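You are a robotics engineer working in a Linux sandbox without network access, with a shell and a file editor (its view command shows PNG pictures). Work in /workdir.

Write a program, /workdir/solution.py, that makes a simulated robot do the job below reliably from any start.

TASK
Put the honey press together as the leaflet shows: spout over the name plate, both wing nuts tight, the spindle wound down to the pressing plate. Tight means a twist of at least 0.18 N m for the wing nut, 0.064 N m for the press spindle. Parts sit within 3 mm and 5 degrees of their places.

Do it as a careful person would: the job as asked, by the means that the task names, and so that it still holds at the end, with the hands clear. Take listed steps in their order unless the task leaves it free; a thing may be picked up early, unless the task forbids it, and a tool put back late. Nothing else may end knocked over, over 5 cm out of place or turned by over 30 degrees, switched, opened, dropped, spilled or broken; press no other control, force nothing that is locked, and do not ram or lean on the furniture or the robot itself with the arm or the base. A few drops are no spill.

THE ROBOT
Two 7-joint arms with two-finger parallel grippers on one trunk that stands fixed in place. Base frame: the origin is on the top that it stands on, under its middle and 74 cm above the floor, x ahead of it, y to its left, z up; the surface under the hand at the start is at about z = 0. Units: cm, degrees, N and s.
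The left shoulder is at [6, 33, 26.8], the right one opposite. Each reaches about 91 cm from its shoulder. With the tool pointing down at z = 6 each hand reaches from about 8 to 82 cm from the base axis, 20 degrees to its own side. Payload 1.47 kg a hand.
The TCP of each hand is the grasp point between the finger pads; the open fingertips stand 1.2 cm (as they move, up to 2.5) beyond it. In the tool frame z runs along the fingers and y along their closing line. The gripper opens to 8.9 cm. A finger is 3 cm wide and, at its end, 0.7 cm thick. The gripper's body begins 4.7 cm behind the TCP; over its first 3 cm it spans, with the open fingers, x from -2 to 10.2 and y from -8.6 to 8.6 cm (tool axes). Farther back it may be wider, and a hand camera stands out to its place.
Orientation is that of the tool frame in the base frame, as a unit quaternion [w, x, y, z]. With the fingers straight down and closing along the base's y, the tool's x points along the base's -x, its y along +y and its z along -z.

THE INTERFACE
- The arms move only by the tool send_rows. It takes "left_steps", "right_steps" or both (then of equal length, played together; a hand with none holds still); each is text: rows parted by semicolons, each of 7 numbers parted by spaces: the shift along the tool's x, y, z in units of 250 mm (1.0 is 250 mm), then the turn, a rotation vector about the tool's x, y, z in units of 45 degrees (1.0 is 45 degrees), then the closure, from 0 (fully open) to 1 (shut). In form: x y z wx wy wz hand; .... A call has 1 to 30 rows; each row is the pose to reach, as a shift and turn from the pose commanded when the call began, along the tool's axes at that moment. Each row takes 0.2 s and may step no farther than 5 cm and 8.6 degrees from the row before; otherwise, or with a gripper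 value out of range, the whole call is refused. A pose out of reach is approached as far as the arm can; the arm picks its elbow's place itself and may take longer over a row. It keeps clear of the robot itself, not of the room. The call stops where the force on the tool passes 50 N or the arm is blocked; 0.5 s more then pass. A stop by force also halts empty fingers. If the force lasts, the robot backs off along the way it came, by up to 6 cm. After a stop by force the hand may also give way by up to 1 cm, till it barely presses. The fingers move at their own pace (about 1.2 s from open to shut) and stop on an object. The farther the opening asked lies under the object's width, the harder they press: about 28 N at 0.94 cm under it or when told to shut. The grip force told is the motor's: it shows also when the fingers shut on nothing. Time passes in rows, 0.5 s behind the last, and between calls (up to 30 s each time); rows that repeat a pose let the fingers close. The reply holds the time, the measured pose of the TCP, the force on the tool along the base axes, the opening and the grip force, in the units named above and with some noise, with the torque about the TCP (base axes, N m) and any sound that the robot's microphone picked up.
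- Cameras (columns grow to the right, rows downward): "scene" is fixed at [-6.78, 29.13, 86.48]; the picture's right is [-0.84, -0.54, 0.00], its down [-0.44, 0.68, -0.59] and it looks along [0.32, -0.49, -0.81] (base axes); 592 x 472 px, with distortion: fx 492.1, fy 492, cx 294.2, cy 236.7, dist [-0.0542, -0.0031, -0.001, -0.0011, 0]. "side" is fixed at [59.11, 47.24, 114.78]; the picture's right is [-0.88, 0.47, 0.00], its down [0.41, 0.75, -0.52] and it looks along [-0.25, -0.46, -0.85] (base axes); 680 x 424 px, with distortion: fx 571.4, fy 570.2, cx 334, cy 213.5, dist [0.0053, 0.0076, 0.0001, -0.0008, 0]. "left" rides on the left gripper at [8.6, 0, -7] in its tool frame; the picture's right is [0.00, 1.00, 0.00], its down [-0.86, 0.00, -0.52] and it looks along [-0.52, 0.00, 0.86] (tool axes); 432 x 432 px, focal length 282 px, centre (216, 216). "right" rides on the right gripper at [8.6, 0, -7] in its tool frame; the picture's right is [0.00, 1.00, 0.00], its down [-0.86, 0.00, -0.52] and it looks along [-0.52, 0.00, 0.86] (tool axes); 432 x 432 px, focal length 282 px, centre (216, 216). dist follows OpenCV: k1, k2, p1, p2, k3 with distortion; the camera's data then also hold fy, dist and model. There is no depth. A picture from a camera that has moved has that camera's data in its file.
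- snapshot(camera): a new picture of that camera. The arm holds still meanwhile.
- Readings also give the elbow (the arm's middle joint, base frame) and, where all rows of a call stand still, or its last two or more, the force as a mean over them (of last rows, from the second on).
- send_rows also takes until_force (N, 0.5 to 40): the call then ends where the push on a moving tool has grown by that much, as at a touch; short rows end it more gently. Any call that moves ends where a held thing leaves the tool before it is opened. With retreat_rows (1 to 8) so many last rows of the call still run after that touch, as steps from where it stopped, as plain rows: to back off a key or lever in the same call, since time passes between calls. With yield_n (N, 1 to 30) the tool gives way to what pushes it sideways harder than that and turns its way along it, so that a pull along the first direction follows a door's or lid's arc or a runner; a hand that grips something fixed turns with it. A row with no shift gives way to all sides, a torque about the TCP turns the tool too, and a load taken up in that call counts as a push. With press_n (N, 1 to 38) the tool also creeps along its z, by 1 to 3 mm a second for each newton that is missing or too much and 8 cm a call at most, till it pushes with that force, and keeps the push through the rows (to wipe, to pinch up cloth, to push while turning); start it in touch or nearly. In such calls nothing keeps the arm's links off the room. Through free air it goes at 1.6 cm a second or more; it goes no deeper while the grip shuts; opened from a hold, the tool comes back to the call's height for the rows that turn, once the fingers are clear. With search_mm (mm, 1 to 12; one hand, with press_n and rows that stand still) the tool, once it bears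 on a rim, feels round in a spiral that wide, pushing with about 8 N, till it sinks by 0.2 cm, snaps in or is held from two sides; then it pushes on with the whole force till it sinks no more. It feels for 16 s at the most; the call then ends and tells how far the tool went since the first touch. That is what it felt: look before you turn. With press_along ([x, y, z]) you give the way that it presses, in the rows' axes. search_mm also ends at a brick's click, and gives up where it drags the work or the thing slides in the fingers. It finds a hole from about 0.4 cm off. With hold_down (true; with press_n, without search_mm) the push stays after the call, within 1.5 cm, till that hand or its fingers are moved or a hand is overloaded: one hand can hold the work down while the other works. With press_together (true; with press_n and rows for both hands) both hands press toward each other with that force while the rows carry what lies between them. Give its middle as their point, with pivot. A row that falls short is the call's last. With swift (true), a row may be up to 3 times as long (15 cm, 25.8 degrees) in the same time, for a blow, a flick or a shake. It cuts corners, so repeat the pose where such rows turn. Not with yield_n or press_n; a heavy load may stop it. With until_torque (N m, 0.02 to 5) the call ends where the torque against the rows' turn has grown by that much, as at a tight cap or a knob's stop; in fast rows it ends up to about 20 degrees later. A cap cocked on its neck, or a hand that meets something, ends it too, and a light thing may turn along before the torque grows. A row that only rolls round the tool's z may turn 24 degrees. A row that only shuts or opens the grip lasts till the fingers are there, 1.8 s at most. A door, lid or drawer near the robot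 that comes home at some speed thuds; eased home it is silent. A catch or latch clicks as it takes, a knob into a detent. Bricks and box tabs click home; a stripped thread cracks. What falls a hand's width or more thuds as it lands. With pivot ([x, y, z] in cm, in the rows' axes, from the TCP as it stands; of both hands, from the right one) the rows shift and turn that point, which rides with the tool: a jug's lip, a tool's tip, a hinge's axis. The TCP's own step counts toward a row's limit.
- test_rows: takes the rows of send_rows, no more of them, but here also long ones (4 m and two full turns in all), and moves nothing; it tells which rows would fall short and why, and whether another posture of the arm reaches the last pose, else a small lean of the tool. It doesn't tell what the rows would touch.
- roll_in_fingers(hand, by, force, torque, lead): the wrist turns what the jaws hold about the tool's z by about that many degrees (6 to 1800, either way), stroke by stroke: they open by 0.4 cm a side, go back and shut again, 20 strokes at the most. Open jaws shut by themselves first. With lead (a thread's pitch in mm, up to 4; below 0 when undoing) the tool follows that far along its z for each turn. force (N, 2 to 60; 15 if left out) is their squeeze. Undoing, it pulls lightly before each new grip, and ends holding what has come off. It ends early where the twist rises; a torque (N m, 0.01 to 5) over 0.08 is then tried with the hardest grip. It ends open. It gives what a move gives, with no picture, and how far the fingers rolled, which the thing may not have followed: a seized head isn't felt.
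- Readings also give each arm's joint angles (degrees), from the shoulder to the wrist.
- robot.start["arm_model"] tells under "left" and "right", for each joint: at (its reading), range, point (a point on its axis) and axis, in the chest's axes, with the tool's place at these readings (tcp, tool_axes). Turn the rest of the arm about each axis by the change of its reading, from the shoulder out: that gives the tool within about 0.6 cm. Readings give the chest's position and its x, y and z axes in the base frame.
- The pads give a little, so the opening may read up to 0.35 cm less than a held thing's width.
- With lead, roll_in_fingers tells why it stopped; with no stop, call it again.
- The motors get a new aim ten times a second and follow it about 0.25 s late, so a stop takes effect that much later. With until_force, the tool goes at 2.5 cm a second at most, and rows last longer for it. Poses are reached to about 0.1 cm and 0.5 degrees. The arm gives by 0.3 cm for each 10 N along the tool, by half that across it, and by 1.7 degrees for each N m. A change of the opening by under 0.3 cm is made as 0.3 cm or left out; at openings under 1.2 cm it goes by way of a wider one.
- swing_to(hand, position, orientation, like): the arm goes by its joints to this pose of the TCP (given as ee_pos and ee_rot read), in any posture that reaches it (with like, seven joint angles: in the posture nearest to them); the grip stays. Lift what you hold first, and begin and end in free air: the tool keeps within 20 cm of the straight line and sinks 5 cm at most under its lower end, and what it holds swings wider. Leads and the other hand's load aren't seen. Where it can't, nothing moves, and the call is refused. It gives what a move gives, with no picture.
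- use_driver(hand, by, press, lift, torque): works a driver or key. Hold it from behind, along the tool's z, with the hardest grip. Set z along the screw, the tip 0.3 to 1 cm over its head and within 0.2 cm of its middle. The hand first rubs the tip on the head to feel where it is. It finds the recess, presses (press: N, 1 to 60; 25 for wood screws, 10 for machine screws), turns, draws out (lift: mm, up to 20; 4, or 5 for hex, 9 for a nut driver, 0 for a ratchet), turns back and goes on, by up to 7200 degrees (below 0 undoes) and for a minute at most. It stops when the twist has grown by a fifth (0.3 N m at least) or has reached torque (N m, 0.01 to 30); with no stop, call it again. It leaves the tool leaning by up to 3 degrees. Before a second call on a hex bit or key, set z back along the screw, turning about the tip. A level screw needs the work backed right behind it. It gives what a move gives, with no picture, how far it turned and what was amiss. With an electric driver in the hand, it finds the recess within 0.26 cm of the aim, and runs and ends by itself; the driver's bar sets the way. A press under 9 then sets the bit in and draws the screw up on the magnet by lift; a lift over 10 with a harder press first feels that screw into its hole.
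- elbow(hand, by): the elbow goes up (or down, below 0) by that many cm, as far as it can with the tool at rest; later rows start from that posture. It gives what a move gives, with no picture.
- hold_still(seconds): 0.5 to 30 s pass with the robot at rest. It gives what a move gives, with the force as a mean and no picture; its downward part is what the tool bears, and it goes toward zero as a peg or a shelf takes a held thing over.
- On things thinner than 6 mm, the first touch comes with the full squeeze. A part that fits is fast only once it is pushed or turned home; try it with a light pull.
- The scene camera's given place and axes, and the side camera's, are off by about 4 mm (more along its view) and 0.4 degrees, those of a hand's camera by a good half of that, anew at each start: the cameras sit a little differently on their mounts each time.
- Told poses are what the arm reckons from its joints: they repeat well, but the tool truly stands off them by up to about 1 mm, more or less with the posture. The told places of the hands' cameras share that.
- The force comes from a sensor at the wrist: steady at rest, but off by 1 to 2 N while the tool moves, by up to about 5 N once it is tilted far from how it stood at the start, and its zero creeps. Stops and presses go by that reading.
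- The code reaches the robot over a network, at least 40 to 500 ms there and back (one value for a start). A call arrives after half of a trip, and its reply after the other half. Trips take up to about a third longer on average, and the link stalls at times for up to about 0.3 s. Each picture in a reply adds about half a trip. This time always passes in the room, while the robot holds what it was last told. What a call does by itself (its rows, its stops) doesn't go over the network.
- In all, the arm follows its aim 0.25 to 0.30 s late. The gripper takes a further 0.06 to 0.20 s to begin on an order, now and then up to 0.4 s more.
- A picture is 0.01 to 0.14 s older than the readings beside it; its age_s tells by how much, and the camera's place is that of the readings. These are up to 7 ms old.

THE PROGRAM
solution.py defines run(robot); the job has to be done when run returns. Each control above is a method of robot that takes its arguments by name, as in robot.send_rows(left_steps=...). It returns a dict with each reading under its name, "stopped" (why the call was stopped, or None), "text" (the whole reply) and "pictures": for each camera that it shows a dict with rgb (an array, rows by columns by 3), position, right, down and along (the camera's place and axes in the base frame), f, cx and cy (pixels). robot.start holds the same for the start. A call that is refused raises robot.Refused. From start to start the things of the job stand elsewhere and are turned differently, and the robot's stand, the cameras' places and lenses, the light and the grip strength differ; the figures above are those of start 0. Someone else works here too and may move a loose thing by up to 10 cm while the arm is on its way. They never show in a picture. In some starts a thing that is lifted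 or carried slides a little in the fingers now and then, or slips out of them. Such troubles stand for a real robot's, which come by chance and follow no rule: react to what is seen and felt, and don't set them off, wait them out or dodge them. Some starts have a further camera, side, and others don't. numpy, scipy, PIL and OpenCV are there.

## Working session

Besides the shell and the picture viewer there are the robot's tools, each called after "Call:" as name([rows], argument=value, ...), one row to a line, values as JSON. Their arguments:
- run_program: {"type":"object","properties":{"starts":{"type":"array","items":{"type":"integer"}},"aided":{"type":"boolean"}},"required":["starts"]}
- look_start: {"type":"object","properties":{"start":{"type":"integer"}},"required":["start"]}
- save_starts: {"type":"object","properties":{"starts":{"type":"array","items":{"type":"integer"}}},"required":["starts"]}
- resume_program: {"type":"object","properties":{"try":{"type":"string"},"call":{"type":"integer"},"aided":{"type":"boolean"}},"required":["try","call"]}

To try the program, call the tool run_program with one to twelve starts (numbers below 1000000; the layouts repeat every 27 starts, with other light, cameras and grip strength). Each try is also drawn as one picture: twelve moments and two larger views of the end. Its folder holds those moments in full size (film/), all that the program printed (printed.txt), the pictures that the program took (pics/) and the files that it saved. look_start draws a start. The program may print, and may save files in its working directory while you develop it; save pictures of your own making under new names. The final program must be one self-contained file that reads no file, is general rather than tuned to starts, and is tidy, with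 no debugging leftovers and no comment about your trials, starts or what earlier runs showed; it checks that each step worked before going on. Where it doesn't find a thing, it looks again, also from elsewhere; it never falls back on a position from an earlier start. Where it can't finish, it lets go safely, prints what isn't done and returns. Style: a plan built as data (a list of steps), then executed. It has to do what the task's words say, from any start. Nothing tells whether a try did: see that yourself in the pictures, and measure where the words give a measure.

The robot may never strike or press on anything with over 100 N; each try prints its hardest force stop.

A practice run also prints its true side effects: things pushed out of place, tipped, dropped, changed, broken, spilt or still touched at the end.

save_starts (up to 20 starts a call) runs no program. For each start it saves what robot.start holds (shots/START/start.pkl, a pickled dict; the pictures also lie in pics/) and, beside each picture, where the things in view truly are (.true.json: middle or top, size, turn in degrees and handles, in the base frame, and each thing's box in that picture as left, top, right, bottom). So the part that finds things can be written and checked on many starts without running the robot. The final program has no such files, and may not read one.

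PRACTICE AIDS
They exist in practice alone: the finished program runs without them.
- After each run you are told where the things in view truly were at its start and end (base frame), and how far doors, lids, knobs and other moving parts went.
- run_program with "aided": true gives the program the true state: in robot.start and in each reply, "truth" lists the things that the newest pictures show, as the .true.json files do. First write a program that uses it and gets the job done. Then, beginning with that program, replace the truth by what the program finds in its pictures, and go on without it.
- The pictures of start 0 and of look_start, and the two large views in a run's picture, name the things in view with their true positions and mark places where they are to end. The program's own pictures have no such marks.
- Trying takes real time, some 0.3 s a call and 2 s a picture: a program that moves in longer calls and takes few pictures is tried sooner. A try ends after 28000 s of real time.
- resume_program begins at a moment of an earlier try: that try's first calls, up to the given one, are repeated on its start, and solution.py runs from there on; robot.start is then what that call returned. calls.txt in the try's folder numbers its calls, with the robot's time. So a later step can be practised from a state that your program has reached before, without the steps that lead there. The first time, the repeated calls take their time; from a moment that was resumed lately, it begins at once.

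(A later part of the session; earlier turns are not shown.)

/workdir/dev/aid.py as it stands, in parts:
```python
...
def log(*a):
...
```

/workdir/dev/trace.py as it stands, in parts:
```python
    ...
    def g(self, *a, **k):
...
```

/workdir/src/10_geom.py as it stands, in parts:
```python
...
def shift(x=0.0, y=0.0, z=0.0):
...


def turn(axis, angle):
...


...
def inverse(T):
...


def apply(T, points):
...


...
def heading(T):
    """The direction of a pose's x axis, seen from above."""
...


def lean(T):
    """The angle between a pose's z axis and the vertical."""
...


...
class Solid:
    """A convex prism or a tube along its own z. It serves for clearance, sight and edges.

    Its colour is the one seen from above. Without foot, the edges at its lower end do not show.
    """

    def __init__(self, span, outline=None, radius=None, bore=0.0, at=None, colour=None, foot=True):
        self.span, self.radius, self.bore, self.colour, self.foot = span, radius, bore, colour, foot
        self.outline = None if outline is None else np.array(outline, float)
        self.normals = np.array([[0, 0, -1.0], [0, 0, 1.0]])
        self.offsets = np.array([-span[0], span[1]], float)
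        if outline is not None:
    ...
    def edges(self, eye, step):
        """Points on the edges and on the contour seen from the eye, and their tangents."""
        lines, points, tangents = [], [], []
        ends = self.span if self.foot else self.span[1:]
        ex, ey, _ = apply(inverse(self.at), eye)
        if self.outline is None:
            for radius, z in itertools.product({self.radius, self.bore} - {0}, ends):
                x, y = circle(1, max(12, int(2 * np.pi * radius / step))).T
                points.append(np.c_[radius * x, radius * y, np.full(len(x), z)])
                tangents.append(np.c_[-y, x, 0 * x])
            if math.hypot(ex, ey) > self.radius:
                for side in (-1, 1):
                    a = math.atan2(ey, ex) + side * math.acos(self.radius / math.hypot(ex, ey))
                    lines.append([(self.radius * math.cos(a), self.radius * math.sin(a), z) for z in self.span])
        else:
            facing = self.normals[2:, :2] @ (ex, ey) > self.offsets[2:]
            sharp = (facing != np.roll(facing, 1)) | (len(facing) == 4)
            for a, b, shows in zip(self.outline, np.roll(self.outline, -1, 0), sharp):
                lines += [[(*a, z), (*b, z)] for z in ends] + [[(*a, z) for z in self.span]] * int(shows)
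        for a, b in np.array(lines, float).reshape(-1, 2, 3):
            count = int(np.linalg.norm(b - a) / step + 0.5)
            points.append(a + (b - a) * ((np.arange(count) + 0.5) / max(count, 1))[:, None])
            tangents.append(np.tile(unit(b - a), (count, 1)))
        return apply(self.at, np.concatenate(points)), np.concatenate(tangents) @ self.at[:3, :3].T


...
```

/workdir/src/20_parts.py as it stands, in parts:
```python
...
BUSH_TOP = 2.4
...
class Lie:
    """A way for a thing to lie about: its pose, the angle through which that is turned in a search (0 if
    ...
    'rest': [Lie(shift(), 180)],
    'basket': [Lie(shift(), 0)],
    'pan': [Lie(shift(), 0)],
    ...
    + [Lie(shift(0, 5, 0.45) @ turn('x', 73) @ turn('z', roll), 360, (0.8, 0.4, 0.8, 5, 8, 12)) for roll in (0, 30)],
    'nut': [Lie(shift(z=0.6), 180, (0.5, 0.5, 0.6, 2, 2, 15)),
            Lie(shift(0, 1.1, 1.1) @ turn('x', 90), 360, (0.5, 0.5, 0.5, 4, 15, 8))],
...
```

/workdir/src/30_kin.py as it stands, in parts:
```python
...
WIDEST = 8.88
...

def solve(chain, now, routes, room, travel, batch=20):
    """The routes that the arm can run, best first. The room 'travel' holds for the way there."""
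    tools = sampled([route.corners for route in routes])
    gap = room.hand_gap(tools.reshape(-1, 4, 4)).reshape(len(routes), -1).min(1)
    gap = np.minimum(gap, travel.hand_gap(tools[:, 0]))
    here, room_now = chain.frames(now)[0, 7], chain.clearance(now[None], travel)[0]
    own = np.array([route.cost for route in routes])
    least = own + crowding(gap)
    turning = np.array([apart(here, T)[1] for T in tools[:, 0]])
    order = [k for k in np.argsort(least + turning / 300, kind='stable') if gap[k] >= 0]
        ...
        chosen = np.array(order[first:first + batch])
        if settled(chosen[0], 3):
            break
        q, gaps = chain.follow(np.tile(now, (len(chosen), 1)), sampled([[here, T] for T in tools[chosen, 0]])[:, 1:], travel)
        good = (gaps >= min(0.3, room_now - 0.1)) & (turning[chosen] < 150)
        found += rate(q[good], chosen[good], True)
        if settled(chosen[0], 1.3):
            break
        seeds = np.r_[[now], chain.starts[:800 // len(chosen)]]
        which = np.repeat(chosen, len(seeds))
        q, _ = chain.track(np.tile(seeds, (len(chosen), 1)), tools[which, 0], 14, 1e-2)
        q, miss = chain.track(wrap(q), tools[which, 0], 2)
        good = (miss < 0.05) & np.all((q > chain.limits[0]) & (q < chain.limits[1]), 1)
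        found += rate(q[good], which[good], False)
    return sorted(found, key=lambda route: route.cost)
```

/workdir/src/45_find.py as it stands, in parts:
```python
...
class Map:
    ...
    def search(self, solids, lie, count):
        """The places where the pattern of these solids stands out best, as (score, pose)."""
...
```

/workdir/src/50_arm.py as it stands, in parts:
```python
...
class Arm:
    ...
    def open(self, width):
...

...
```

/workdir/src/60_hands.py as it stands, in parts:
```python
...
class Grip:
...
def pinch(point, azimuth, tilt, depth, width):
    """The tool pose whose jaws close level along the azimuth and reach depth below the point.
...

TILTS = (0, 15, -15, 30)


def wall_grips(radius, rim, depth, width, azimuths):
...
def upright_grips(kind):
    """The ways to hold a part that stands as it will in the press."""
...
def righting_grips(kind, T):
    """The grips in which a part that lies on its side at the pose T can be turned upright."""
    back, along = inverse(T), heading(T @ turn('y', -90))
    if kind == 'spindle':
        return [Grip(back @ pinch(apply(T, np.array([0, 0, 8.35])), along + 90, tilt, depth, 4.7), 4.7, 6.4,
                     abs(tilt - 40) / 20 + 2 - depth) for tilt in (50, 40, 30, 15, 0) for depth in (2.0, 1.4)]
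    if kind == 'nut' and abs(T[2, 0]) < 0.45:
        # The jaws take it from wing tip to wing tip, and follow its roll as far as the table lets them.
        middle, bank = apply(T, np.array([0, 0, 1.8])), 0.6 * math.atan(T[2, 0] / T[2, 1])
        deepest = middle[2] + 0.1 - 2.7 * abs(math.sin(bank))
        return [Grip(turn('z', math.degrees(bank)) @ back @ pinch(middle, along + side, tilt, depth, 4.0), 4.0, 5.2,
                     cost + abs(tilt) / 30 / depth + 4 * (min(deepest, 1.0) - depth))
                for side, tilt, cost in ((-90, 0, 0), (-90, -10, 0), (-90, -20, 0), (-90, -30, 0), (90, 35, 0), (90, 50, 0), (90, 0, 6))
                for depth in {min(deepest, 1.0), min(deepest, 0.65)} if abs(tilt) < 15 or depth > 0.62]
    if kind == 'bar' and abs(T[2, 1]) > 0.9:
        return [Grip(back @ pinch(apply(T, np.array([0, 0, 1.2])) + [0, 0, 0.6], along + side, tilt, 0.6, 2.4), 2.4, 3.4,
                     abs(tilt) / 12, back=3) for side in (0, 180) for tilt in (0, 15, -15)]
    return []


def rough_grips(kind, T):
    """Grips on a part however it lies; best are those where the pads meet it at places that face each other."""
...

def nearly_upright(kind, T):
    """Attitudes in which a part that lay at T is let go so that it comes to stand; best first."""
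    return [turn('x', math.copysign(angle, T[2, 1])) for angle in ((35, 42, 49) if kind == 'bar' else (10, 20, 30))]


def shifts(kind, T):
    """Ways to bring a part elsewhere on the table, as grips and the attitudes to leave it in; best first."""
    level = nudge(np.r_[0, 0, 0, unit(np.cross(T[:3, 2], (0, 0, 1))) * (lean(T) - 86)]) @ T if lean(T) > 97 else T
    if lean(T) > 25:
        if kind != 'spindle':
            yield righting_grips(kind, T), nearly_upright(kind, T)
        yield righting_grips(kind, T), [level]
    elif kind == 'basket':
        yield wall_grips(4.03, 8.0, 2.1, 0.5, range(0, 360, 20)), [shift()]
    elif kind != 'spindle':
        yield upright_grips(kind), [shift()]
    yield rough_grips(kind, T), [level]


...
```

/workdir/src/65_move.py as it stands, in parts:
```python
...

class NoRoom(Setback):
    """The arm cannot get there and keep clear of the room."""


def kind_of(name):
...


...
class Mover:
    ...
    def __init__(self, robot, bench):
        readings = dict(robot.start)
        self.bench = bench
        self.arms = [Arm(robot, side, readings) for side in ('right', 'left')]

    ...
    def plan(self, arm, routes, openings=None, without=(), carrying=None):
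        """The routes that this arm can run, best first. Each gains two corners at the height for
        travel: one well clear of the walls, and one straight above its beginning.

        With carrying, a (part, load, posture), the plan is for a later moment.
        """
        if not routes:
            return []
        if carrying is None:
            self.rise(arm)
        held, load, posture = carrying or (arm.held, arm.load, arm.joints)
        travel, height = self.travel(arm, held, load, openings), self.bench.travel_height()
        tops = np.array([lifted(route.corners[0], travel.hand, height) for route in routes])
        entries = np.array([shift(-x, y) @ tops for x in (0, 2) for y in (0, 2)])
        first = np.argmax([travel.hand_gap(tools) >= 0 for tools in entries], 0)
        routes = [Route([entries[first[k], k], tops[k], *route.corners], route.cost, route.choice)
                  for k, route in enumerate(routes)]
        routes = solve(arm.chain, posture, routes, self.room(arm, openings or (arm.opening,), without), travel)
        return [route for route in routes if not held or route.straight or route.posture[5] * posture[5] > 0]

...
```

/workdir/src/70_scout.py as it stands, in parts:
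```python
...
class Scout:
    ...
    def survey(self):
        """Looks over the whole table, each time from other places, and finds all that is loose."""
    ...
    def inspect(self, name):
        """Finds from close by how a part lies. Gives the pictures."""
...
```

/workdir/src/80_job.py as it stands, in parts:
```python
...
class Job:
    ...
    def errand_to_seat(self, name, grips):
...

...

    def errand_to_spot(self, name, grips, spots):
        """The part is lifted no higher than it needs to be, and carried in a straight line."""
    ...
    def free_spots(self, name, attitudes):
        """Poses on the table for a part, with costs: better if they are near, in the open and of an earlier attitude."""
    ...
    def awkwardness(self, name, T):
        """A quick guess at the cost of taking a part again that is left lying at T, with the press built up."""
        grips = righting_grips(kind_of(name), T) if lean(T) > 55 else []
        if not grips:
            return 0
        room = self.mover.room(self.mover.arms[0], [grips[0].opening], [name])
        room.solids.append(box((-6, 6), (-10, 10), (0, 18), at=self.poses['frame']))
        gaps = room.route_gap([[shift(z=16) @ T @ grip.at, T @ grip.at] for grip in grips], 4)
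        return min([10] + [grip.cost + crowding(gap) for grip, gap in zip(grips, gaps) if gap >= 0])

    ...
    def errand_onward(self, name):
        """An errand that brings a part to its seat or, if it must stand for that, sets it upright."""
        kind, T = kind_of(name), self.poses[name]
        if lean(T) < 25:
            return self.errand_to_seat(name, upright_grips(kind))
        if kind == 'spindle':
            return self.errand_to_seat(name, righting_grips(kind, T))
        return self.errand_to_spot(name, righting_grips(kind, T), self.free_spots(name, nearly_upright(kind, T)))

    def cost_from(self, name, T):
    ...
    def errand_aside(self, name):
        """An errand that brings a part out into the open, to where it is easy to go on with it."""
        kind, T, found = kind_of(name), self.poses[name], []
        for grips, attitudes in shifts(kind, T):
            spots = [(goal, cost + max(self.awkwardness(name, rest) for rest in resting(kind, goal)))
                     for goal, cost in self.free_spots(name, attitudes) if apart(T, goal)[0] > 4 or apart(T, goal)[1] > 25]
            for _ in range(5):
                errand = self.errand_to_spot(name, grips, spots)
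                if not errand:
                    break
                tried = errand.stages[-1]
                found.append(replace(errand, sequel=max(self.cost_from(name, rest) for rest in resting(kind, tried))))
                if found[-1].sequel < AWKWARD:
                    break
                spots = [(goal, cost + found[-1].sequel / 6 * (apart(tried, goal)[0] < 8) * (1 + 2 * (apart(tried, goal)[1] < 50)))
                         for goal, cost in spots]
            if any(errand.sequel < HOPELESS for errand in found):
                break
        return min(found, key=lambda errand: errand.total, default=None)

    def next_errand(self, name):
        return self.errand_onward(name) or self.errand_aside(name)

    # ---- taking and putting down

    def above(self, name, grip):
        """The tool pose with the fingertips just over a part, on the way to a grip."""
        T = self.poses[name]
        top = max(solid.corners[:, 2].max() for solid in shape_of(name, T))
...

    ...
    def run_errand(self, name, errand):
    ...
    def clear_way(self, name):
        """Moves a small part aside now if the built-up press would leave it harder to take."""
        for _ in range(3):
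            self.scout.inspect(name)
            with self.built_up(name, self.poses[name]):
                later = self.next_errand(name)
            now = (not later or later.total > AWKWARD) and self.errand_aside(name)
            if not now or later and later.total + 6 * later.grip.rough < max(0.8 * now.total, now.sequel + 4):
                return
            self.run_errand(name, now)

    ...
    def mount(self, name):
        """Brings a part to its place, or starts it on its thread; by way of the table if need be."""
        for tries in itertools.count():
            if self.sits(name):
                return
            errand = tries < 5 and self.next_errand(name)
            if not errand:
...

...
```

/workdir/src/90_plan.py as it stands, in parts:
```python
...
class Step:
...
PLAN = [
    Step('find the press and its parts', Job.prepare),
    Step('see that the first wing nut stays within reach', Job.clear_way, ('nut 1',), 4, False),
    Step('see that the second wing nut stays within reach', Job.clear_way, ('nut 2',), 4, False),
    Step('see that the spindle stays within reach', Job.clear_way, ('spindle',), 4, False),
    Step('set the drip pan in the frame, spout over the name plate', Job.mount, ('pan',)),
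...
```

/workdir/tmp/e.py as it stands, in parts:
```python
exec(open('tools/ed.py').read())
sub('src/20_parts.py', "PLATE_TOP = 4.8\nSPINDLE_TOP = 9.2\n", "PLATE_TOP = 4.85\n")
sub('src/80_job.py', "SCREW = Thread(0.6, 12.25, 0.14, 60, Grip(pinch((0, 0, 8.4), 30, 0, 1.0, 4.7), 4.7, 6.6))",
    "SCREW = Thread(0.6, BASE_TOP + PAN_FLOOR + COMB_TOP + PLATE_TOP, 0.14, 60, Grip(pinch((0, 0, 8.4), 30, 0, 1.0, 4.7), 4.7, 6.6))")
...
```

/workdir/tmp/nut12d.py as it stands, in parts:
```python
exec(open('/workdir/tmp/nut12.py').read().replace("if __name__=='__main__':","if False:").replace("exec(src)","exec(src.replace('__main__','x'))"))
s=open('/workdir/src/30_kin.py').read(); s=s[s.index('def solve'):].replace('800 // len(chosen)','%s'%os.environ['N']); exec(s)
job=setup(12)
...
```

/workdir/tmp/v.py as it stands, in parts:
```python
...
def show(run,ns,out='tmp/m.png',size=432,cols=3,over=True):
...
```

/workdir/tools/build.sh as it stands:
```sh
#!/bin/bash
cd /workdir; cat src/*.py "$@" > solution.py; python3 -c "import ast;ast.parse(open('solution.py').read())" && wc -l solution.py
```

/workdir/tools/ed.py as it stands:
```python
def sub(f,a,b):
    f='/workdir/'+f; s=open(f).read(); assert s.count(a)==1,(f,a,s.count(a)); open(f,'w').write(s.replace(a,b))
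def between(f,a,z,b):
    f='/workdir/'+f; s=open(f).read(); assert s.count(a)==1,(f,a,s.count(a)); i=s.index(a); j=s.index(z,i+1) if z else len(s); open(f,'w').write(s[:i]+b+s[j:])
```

```bash
cd /workdir && python3 - <<'EOF'
exec(open('tools/ed.py').read())
sub('src/10_geom.py', "Without foot, the edges at its lower end do not show.", "Without foot, the edges at its lower end do not show from above.")
sub('src/10_geom.py', """        ends = self.span if self.foot else self.span[1:]
        ex, ey, _ = apply(inverse(self.at), eye)
""", """        ex, ey, ez = apply(inverse(self.at), eye)
        ends = self.span if self.foot or ez < self.span[0] else self.span[1:]
""")
between('src/20_parts.py', "    'basket': [Lie(shift(), 0)],", "    'nut': [Lie(shift(z=0.6)", """    'basket': [Lie(shift(), 0), Lie(shift(0, 4, 4.3) @ turn('x', 90), 360, (0.8, 0.05, 0.8, 0.3, 8, 0))],
    'pan': [Lie(shift(), 0)],
    'plate': [Lie(shift(), 0), Lie(shift(0, 1, 3.65) @ turn('x', 124.5), 360, (0.8, 0.6, 0.6, 2, 8, 6))],
    'bar': [Lie(shift(), 180), Lie(shift(z=BUSH_TOP) @ turn('x', 180), 180, (0.8, 0.8, 0.05, 0.3, 2, 5))]
    + [Lie(turn('z', a) @ shift(0, 0.8, 1.5) @ turn('x', 90), 180, (0.8, 0.05, 0.8, 0.3, 5, 0.3)) for a in (0, 180)],
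    'spindle': [Lie(shift(z=0.8), 60, (0.8, 0.8, 0.2, 2, 2, 15)), Lie(shift(z=9.1) @ turn('x', 180), 60, (0.8, 0.8, 0.05, 0.3, 0.3, 15))]
    + [Lie(shift(0, 5, 0.45) @ turn('x', 73) @ turn('z', roll), 360, (0.8, 0.4, 0.8, 5, 8, 12)) for roll in (0, 30)],
""")
sub('src/60_hands.py', "TILTS = (0, 15, -15, 30)\n", "TILTS = (0, 15, -15, 30)\nOVERTURNED = 140    # a part that leans by more has to be laid on its side first\n")
sub('src/60_hands.py', '''    """The grips in which a part that lies on its side at the pose T can be turned upright."""
    back, along = inverse(T), heading(T @ turn('y', -90))
''', '''    """The grips in which a part that has fallen over, and lies at the pose T, can be turned back."""
    back, along = inverse(T), heading(T @ turn('y', -90))
    if lean(T) > OVERTURNED:
        return rough_grips(kind, T)
    if kind in ('basket', 'plate'):
        z, width = (6.5, 8.6) if kind == 'basket' else (0.35, 7.9)
        return [Grip(back @ pinch(apply(T, np.array([0, 0, z])), along + side, tilt, 1.0, width), width, WIDEST, abs(tilt - 40) / 20)
                for side in (90, -90) for tilt in (50, 35, 20, 0, -15, -30)]
''')
between('src/60_hands.py', 'def nearly_upright(kind, T):', 'def shifts(', '''def toppling(kind, T):
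    """Attitudes in which a part that lay at T is let go, so that it comes to stand, or else to lie on its side; best first."""
    if lean(T) > OVERTURNED:
        return [turn('x', angle) @ turn('z', roll) for angle in (105, -105, 120, -120) for roll in (0, 90)[:1 + (kind != 'bar')]]
    angles = {'bar': (35, 42, 49), 'plate': (40, 47, 54)}.get(kind, (10, 20, 30))
    return [turn('x', math.copysign(angle, T[2, 1])) for angle in angles]


''')
sub('src/60_hands.py', "if lean(T) > 97 else T", "if 97 < lean(T) < 120 else T")
sub('src/60_hands.py', "nearly_upright(kind, T)\n        yield", "toppling(kind, T)\n        yield")
sub('src/80_job.py', "nearly_upright(kind, T)", "toppling(kind, T)")
sub('src/80_job.py', "        if kind == 'spindle':\n            return self.errand_to_seat(name, righting", "        if kind == 'spindle' and lean(T) < OVERTURNED:\n            return self.errand_to_seat(name, righting")
sub('src/80_job.py', "if lean(T) > 55 else []", "if 55 < lean(T) < OVERTURNED else []")
# thorough search
sub('src/30_kin.py', "def solve(chain, now, routes, room, travel, batch=20):\n    \"\"\"The routes that the arm can run, best first. The room 'travel' holds for the way there.\"\"\"",
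    "def solve(chain, now, routes, room, travel, effort, batch=20):\n    \"\"\"The routes that the arm can run, best first. The room 'travel' holds for the way there, and\n    effort is the number of postures that are tried for each batch of routes.\"\"\"")
sub('src/30_kin.py', "chain.starts[:800 // len(chosen)]", "chain.starts[:effort // len(chosen)]")
sub('src/65_move.py', "without), travel)", "without), travel, self.effort)")
sub('src/65_move.py', "        self.bench = bench\n", "        self.bench, self.effort = bench, QUICK\n")
sub('src/65_move.py', "\n\nclass NoRoom", "QUICK, THOROUGH = 800, 4000     # efforts for the search of postures\n\n\nclass NoRoom")
sub('src/80_job.py', """        return min(found, key=lambda errand: errand.total, default=None)
""", """        return min(found, key=lambda errand: errand.total, default=None)

    def thoroughly(self, search, name):
        \"\"\"Searches for an errand; if there is none, once more with many more postures.\"\"\"
        errand = search(name)
        if not errand:
            self.mover.effort = THOROUGH
            errand = search(name)
        return errand
""")
EOF
grep -n "PARKED = " -A5 src/65_move.py; grep -n "def next_errand" -B3 -A3 src/80_job.py
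```

```text
3:PARKED = {'left': np.array([-10.0, -20, 0, 95, 0, 105, 0]), 'right': np.array([-8.0, -50, 8, 95, 0, 105, 0])}
4-QUICK, THOROUGH = 800, 4000     # efforts for the search of postures
5-
6-
7-class NoRoom(Setback):
8-    """The arm cannot get there and keep clear of the room."""
251-            errand = search(name)
252-        return errand
253-
254:    def next_errand(self, name):
255-        return self.errand_onward(name) or self.errand_aside(name)
256-
257-    # ---- taking and putting down
```

```bash
cd /workdir && python3 - <<'EOF'
exec(open('tools/ed.py').read())
between('src/80_job.py', "    def thoroughly(self, search, name):", "    # ---- taking and putting down", '''    def next_errand(self, name):
        return self.errand_onward(name) or self.errand_aside(name)

    def thoroughly(self, search, name):
        """Searches for an errand; if there is none, once more with many more postures."""
        errand = search(name)
        if not errand:
            self.mover.effort = THOROUGH
            errand = search(name)
        self.mover.effort = QUICK
        return errand

''')
sub('src/80_job.py', "and self.errand_aside(name)\n", "and self.thoroughly(self.errand_aside, name)\n")
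sub('src/80_job.py', "tries < 5 and self.next_errand(name)", "tries < 5 and self.thoroughly(self.next_errand, name)")
EOF
cat > dev/toss.py <<'EOF'

# ---- development: leaves parts in fallen states on purpose, then goes on with the plan
def toss(job, name, attitudes):
    job.scout.inspect(name); kind, T = kind_of(name), job.poses[name]
    if kind == 'basket':
        grips = [Grip(pinch((0, 0, 6.6), a, tilt, 1.0, 8.6), 8.6, WIDEST, 0, beside) for a in (0, 180) for tilt in (-15, -30, 0, 15, 30, 45) for beside in (3.2, -3.2)]
    elif kind == 'plate':
        grips = [Grip(pinch((0, 0, 3.8), a, tilt, 1.0, 2.2), 2.2, 4.2, 0) for a in (0, 180) for tilt in (-15, -30, -40, 30, 45, 55)]
    else:
        grips = rough_grips(kind, T) + righting_grips(kind, T) if lean(T) > 25 else upright_grips(kind) + rough_grips(kind, T)
    spots = [(g, c - 0.1 * np.linalg.norm(g[:3, 3] - T[:3, 3])) for g, c in job.free_spots(name, attitudes)]
    e = job.errand_to_spot(name, grips, spots)
    log('TOSS', name, bool(e))
    if e: job.run_errand(name, e)
def toss_bar(job):
    job.scout.inspect('bar'); T = job.poses['bar']
    if lean(T) < 25: toss(job, 'bar', [turn('x', a) for a in (70, -70, 62, -62)]); job.scout.inspect('bar'); T = job.poses['bar']
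    toss(job, 'bar', [turn('x', math.copysign(a, T[2, 1])) for a in (160, 150, 145)])
def toss_spindle(job):
    job.scout.inspect('spindle'); T = job.poses['spindle']
    if lean(T) < 25: toss(job, 'spindle', [turn('x', a) for a in (70, -70, 60, -60)]); job.scout.inspect('spindle'); T = job.poses['spindle']
    roll = np.degrees(np.arctan2(T[2, 0], T[2, 1]))
    toss(job, 'spindle', [turn('x', a) @ turn('z', roll) for a in (170, 162, 155)])
def look_at(job, name):
    job.scout.survey(); job.scout.inspect(name)
PLAN[1:] = [Step('toss basket', lambda job: toss(job, 'basket', [turn('x', a) for a in (85, -85, 75, -75, 68, -68)]), (), 2, False), Step('look', look_at, ('basket',), 1, False),
            Step('toss plate', lambda job: toss(job, 'plate', [turn('x', a) for a in (98, -98, 92, -92)]), (), 2, False), Step('look', look_at, ('plate',), 1, False),
            Step('toss spindle', toss_spindle, (), 2, False), Step('look', look_at, ('spindle',), 1, False),
            Step('toss bar', toss_bar, (), 2, False), Step('look', look_at, ('bar',), 1, False)]
EOF
tools/build.sh dev/aid.py dev/trace.py dev/toss.py
```

```text
2271 solution.py
```

Call:
run_program(starts=[7,10,17,19,25,13], aided=true)

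```text
start 7: the program ran to its end; ended at 771 s after 513 calls; force stops 0; side effects: none; picture: runs/032_start7/film.png
truly, at the start (base frame, cm): drip pan middle [15.4, 2.8, 1.5], turned 68.0 degrees; comb basket middle [16.6, -22.8, 4.0], turned -115.0 degrees; pressing plate middle [37.3, -41.3, 2.4], turned 35.0 degrees; cross bar middle [35.9, 11.4, 1.2], turned -80.0 degrees; wing nut middle [33.7, -31.2, 0.9], turned 2.0 degrees; wing nut middle [47.2, -19.3, 1.9], turned 178.0 degrees; press spindle middle [44.7, -9.8, 2.0], turned 147.0 degrees; honey press leaflet middle [61.5, -17.2, 13.3], turned -90.0 degrees; spindle rest middle [47.4, -14.3, 2.0], turned -92.0 degrees; honey press frame middle [33.0, -15.5, 8.0], turned -90.0 degrees; feed lid middle [41.5, 34.0, 5.0], turned 90.0 degrees
truly, at the end (base frame, cm): drip pan middle [15.4, 2.8, 1.5], turned 68.0 degrees; comb basket middle [20.7, -13.9, 4.3], turned -89.0 degrees; pressing plate middle [23.5, -38.1, 2.2], turned 77.0 degrees; cross bar middle [37.6, 11.6, 1.5], turned -79.0 degrees; wing nut middle [33.7, -31.2, 0.9], turned 2.0 degrees; wing nut middle [47.2, -19.3, 1.9], turned 178.0 degrees; press spindle middle [44.7, -9.8, 2.0], turned 147.0 degrees; feed lid middle [41.5, 34.0, 5.0], turned 90.0 degrees; cone strainer middle [27.0, 34.5, 4.0], turned -90.0 degrees; honey press frame middle [33.0, -15.5, 8.0], turned -90.0 degrees; spindle rest middle [47.4, -14.3, 2.0], turned -92.0 degrees; juicer auger middle [45.5, 47.0, 4.1], turned -90.0 degrees; honey press leaflet middle [61.5, -17.2, 13.3], turned -90.0 degrees; pulp cup middle [21.5, 46.5, 4.0], turned -90.0 degrees
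look: the basket is not in sight
toss plate: the plate is no longer where it was
The honey press is assembled.
calls 513 cpu 124

start 10: the program ran to its end; ended at 875 s after 568 calls; force stops 0; side effects: none; picture: runs/032_start10/film.png
truly, at the start (base frame, cm): drip pan middle [17.6, -0.5, 1.5], turned 165.0 degrees; comb basket middle [20.1, -47.6, 4.0], turned -6.0 degrees; pressing plate middle [36.5, -42.9, 2.4], turned -27.0 degrees; cross bar middle [35.8, -3.6, 1.2], turned -100.0 degrees; wing nut middle [43.0, -9.3, 0.9], turned -78.0 degrees; wing nut middle [15.9, -27.8, 0.9], turned -92.0 degrees; press spindle middle [41.1, -23.1, 5.4], turned 86.0 degrees; honey press leaflet middle [55.9, -29.2, 13.3], turned -90.0 degrees; spindle rest middle [41.1, -23.1, 2.0], turned -94.0 degrees; honey press frame middle [28.0, -25.5, 8.0], turned -90.0 degrees; feed lid middle [36.5, 24.0, 5.0], turned 90.0 degrees; cone strainer middle [22.0, 24.5, 4.0], turned -90.0 degrees
truly, at the end (base frame, cm): drip pan middle [17.6, -0.5, 1.5], turned 165.0 degrees; comb basket middle [24.7, -47.6, 4.3], turned -89.0 degrees; pressing plate middle [37.6, -46.7, 2.2], turned 76.0 degrees; cross bar middle [36.9, 1.4, 1.2], turned -130.0 degrees; wing nut middle [43.0, -9.3, 0.9], turned -78.0 degrees; wing nut middle [15.9, -27.8, 0.9], turned -92.0 degrees; press spindle middle [49.1, 3.9, 4.6], turned 20.0 degrees; feed lid middle [36.5, 24.0, 5.0], turned 90.0 degrees; cone strainer middle [22.0, 24.5, 4.0], turned -90.0 degrees; spindle rest middle [41.1, -23.1, 2.0], turned -94.0 degrees; honey press frame middle [28.0, -25.5, 8.0], turned -90.0 degrees; honey press leaflet middle [55.9, -29.2, 13.3], turned -91.0 degrees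; pulp cup middle [16.5, 36.5, 4.0], turned -90.0 degrees; juicer leaflet middle [56.9, 49.5, 13.3], turned -90.0 degrees
look: the basket is not in sight
toss plate: the plate is no longer where it was
look: the plate is no longer where it was
The honey press is assembled.
calls 568 cpu 138

start 17: the program ran to its end; ended at 978 s after 552 calls; force stops 0; side effects: none; picture: runs/032_start17/film.png
truly, at the start (base frame, cm): drip pan middle [14.7, -7.0, 1.5], turned -156.0 degrees; comb basket middle [18.5, -44.1, 4.0], turned -109.0 degrees; pressing plate middle [38.4, -39.8, 2.4], turned -152.0 degrees; cross bar middle [45.5, -1.9, 1.2], turned -83.0 degrees; wing nut middle [32.5, -5.5, 0.9], turned 84.0 degrees; wing nut middle [44.1, -31.1, 1.7], turned 4.0 degrees; press spindle middle [44.5, -24.4, 5.4], turned 96.0 degrees; honey press leaflet middle [60.5, -19.5, 13.3], turned -90.0 degrees; honey press frame middle [33.0, -20.5, 8.0], turned -90.0 degrees; spindle rest middle [44.5, -24.4, 2.0], turned -84.0 degrees; feed lid middle [41.5, 29.0, 5.0], turned 90.0 degrees
truly, at the end (base frame, cm): drip pan middle [14.7, -7.0, 1.5], turned -156.0 degrees; comb basket middle [18.5, -44.1, 4.0], turned -109.0 degrees; pressing plate middle [38.4, -39.8, 2.4], turned -152.0 degrees; cross bar middle [47.6, 10.4, 1.5], turned -80.0 degrees; wing nut middle [32.5, -5.5, 0.9], turned 84.0 degrees; wing nut middle [44.4, -31.0, 1.6], turned 4.0 degrees; press spindle middle [22.0, 16.9, 1.7], turned 106.0 degrees; feed lid middle [41.5, 29.0, 5.0], turned 90.0 degrees; cone strainer middle [27.0, 29.5, 4.0], turned -90.0 degrees; juicer auger middle [45.5, 42.0, 4.1], turned -90.0 degrees; honey press leaflet middle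 [60.5, -19.5, 13.3], turned -90.0 degrees; honey press frame middle [33.0, -20.5, 8.0], turned -90.0 degrees; spindle rest middle [44.4, -24.4, 2.0], turned -83.0 degrees; pulp cup middle [21.5, 41.5, 4.0], turned -90.0 degrees
toss spindle: the spindle is no longer where it was
toss spindle: the right arm was stopped in row 2 (right hand): the held thing left the tool
The honey press is assembled.
calls 552 cpu 150

start 19: the program ran to its end; ended at 806 s after 444 calls; force stops 0; side effects: none; picture: runs/032_start19/film.png
truly, at the start (base frame, cm): drip pan middle [18.9, -2.9, 1.5], turned 7.0 degrees; comb basket middle [19.2, -46.0, 4.0], turned 133.0 degrees; pressing plate middle [33.0, -48.1, 2.4], turned -136.0 degrees; cross bar middle [47.6, -2.2, 1.2], turned -82.0 degrees; wing nut middle [45.2, -23.8, 1.9], turned 173.0 degrees; wing nut middle [20.6, -25.7, 0.9], turned -139.0 degrees; press spindle middle [44.6, -28.8, 5.4], turned 83.0 degrees; honey press frame middle [33.0, -25.5, 8.0], turned -90.0 degrees; honey press leaflet middle [61.9, -25.5, 13.3], turned -90.0 degrees; spindle rest middle [44.6, -28.8, 2.0], turned -97.0 degrees; feed lid middle [41.5, 24.0, 5.0], turned 90.0 degrees; cone strainer middle [27.0, 24.5, 4.0], turned -90.0 degrees
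truly, at the end (base frame, cm): drip pan middle [18.9, -2.9, 1.5], turned 7.0 degrees; comb basket middle [19.2, -46.0, 4.0], turned 133.0 degrees; pressing plate middle [33.0, -48.1, 2.4], turned -136.0 degrees; cross bar middle [47.9, 14.4, 1.5], turned -17.0 degrees; wing nut middle [45.2, -23.8, 1.9], turned 173.0 degrees; wing nut middle [20.6, -25.7, 0.9], turned -139.0 degrees; press spindle middle [36.4, 0.9, 4.6], turned 86.0 degrees; feed lid middle [41.8, 24.8, 5.0], turned 90.0 degrees; cone strainer middle [27.0, 24.5, 4.0], turned -90.0 degrees; juicer auger middle [45.5, 37.0, 4.1], turned -90.0 degrees; juicer leaflet middle [61.9, 49.5, 13.3], turned -90.0 degrees
The honey press is assembled.
calls 444 cpu 109

start 25: the program ran to its end; ended at 776 s after 509 calls; force stops 0; side effects: none; picture: runs/032_start25/film.png
truly, at the start (base frame, cm): drip pan middle [12.9, -15.0, 1.5], turned -58.0 degrees; comb basket middle [23.5, -60.1, 4.0], turned 23.0 degrees; pressing plate middle [39.4, -58.0, 2.4], turned -137.0 degrees; cross bar middle [39.1, -4.9, 1.2], turned -111.0 degrees; wing nut middle [48.6, -8.5, 0.9], turned 77.0 degrees; wing nut middle [38.0, -47.4, 0.9], turned -22.0 degrees; press spindle middle [44.9, -29.5, 2.1], turned 146.0 degrees; feed lid middle [41.5, 19.0, 5.0], turned 90.0 degrees; honey press leaflet middle [61.9, -30.5, 13.3], turned -90.0 degrees; cone strainer middle [27.0, 19.5, 4.0], turned -90.0 degrees; spindle rest middle [47.1, -37.0, 2.0], turned -79.0 degrees; honey press frame middle [33.0, -30.5, 8.0], turned -90.0 degrees
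truly, at the end (base frame, cm): drip pan middle [12.9, -15.0, 1.5], turned -58.0 degrees; comb basket middle [24.0, -64.3, 4.0], turned -54.0 degrees; pressing plate middle [15.5, -51.8, 2.2], turned 156.0 degrees; cross bar middle [38.0, -5.6, 1.2], turned -112.0 degrees; wing nut middle [48.6, -8.5, 0.9], turned 77.0 degrees; wing nut middle [38.0, -47.4, 0.9], turned -22.0 degrees; press spindle middle [45.6, -15.8, 4.6], turned -62.0 degrees; honey press frame middle [33.0, -30.5, 8.0], turned -90.0 degrees; feed lid middle [41.5, 19.0, 5.0], turned 90.0 degrees; cone strainer middle [27.0, 19.5, 4.0], turned -90.0 degrees; honey press leaflet middle [61.9, -30.5, 13.3], turned -90.0 degrees; spindle rest middle [47.1, -37.0, 2.0], turned -79.0 degrees; juicer base middle [33.0, 44.5, 7.6], turned -90.0 degrees; juicer auger middle [45.5, 32.0, 4.1], turned -90.0 degrees
toss basket: the right arm was stopped in row 10 (right hand): the held thing left the tool
look: the plate is no longer where it was
The honey press is assembled.
calls 509 cpu 136

start 13: the program ran to its end; ended at 869 s after 576 calls; force stops 0; side effects: none; picture: runs/032_start13/film.png
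truly, at the start (base frame, cm): drip pan middle [21.2, 2.2, 1.5], turned -86.0 degrees; comb basket middle [15.9, -50.1, 4.0], turned 59.0 degrees; pressing plate middle [31.6, -48.2, 2.4], turned -119.0 degrees; cross bar middle [42.7, -8.3, 1.2], turned -81.0 degrees; wing nut middle [17.9, -28.1, 0.9], turned -88.0 degrees; wing nut middle [41.5, -39.8, 0.9], turned 167.0 degrees; press spindle middle [42.1, -28.1, 5.4], turned 89.0 degrees; honey press leaflet middle [56.9, -25.5, 13.3], turned -90.0 degrees; spindle rest middle [42.1, -28.1, 2.0], turned -91.0 degrees; honey press frame middle [28.0, -25.5, 8.0], turned -90.0 degrees; feed lid middle [36.5, 24.0, 5.0], turned 90.0 degrees; cone strainer middle [22.0, 24.5, 4.0], turned -90.0 degrees
truly, at the end (base frame, cm): drip pan middle [21.2, 2.2, 1.5], turned -86.0 degrees; comb basket middle [17.0, -53.3, 4.0], turned -24.0 degrees; pressing plate middle [51.6, -53.8, 2.2], turned 37.0 degrees; cross bar middle [46.2, 6.0, 1.2], turned -110.0 degrees; wing nut middle [17.9, -28.1, 0.9], turned -88.0 degrees; wing nut middle [41.5, -39.8, 0.9], turned 167.0 degrees; press spindle middle [33.2, -41.2, 4.6], turned -80.0 degrees; feed lid middle [36.5, 24.0, 5.0], turned 90.0 degrees; honey press leaflet middle [56.9, -25.5, 13.3], turned -90.0 degrees; cone strainer middle [22.0, 24.5, 4.0], turned -90.0 degrees; juicer auger middle [40.5, 37.0, 4.1], turned -90.0 degrees; spindle rest middle [42.1, -28.1, 2.0], turned -91.0 degrees; honey press frame middle [28.0, -25.5, 8.0], turned -90.0 degrees; juicer leaflet middle [56.9, 49.5, 13.3], turned -90.0 degrees
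look: the plate is no longer where it was
toss bar: the bar is no longer where it was
The honey press is assembled.
calls 576 cpu 139
```

```bash
cd /workdir && ls runs | tail -12 && wc -l src/*
```

```text
027_start237
028_start237
029_start237
030_start25
031_start25
031_start26
032_start10
032_start13
032_start17
032_start19
032_start25
032_start7
   215 src/10_geom.py
    63 src/20_parts.py
   318 src/30_kin.py
   152 src/40_vision.py
   117 src/45_find.py
   128 src/50_arm.py
   158 src/60_hands.py
   164 src/65_move.py
   232 src/70_scout.py
   532 src/80_job.py
    52 src/90_plan.py
  2131 total
```

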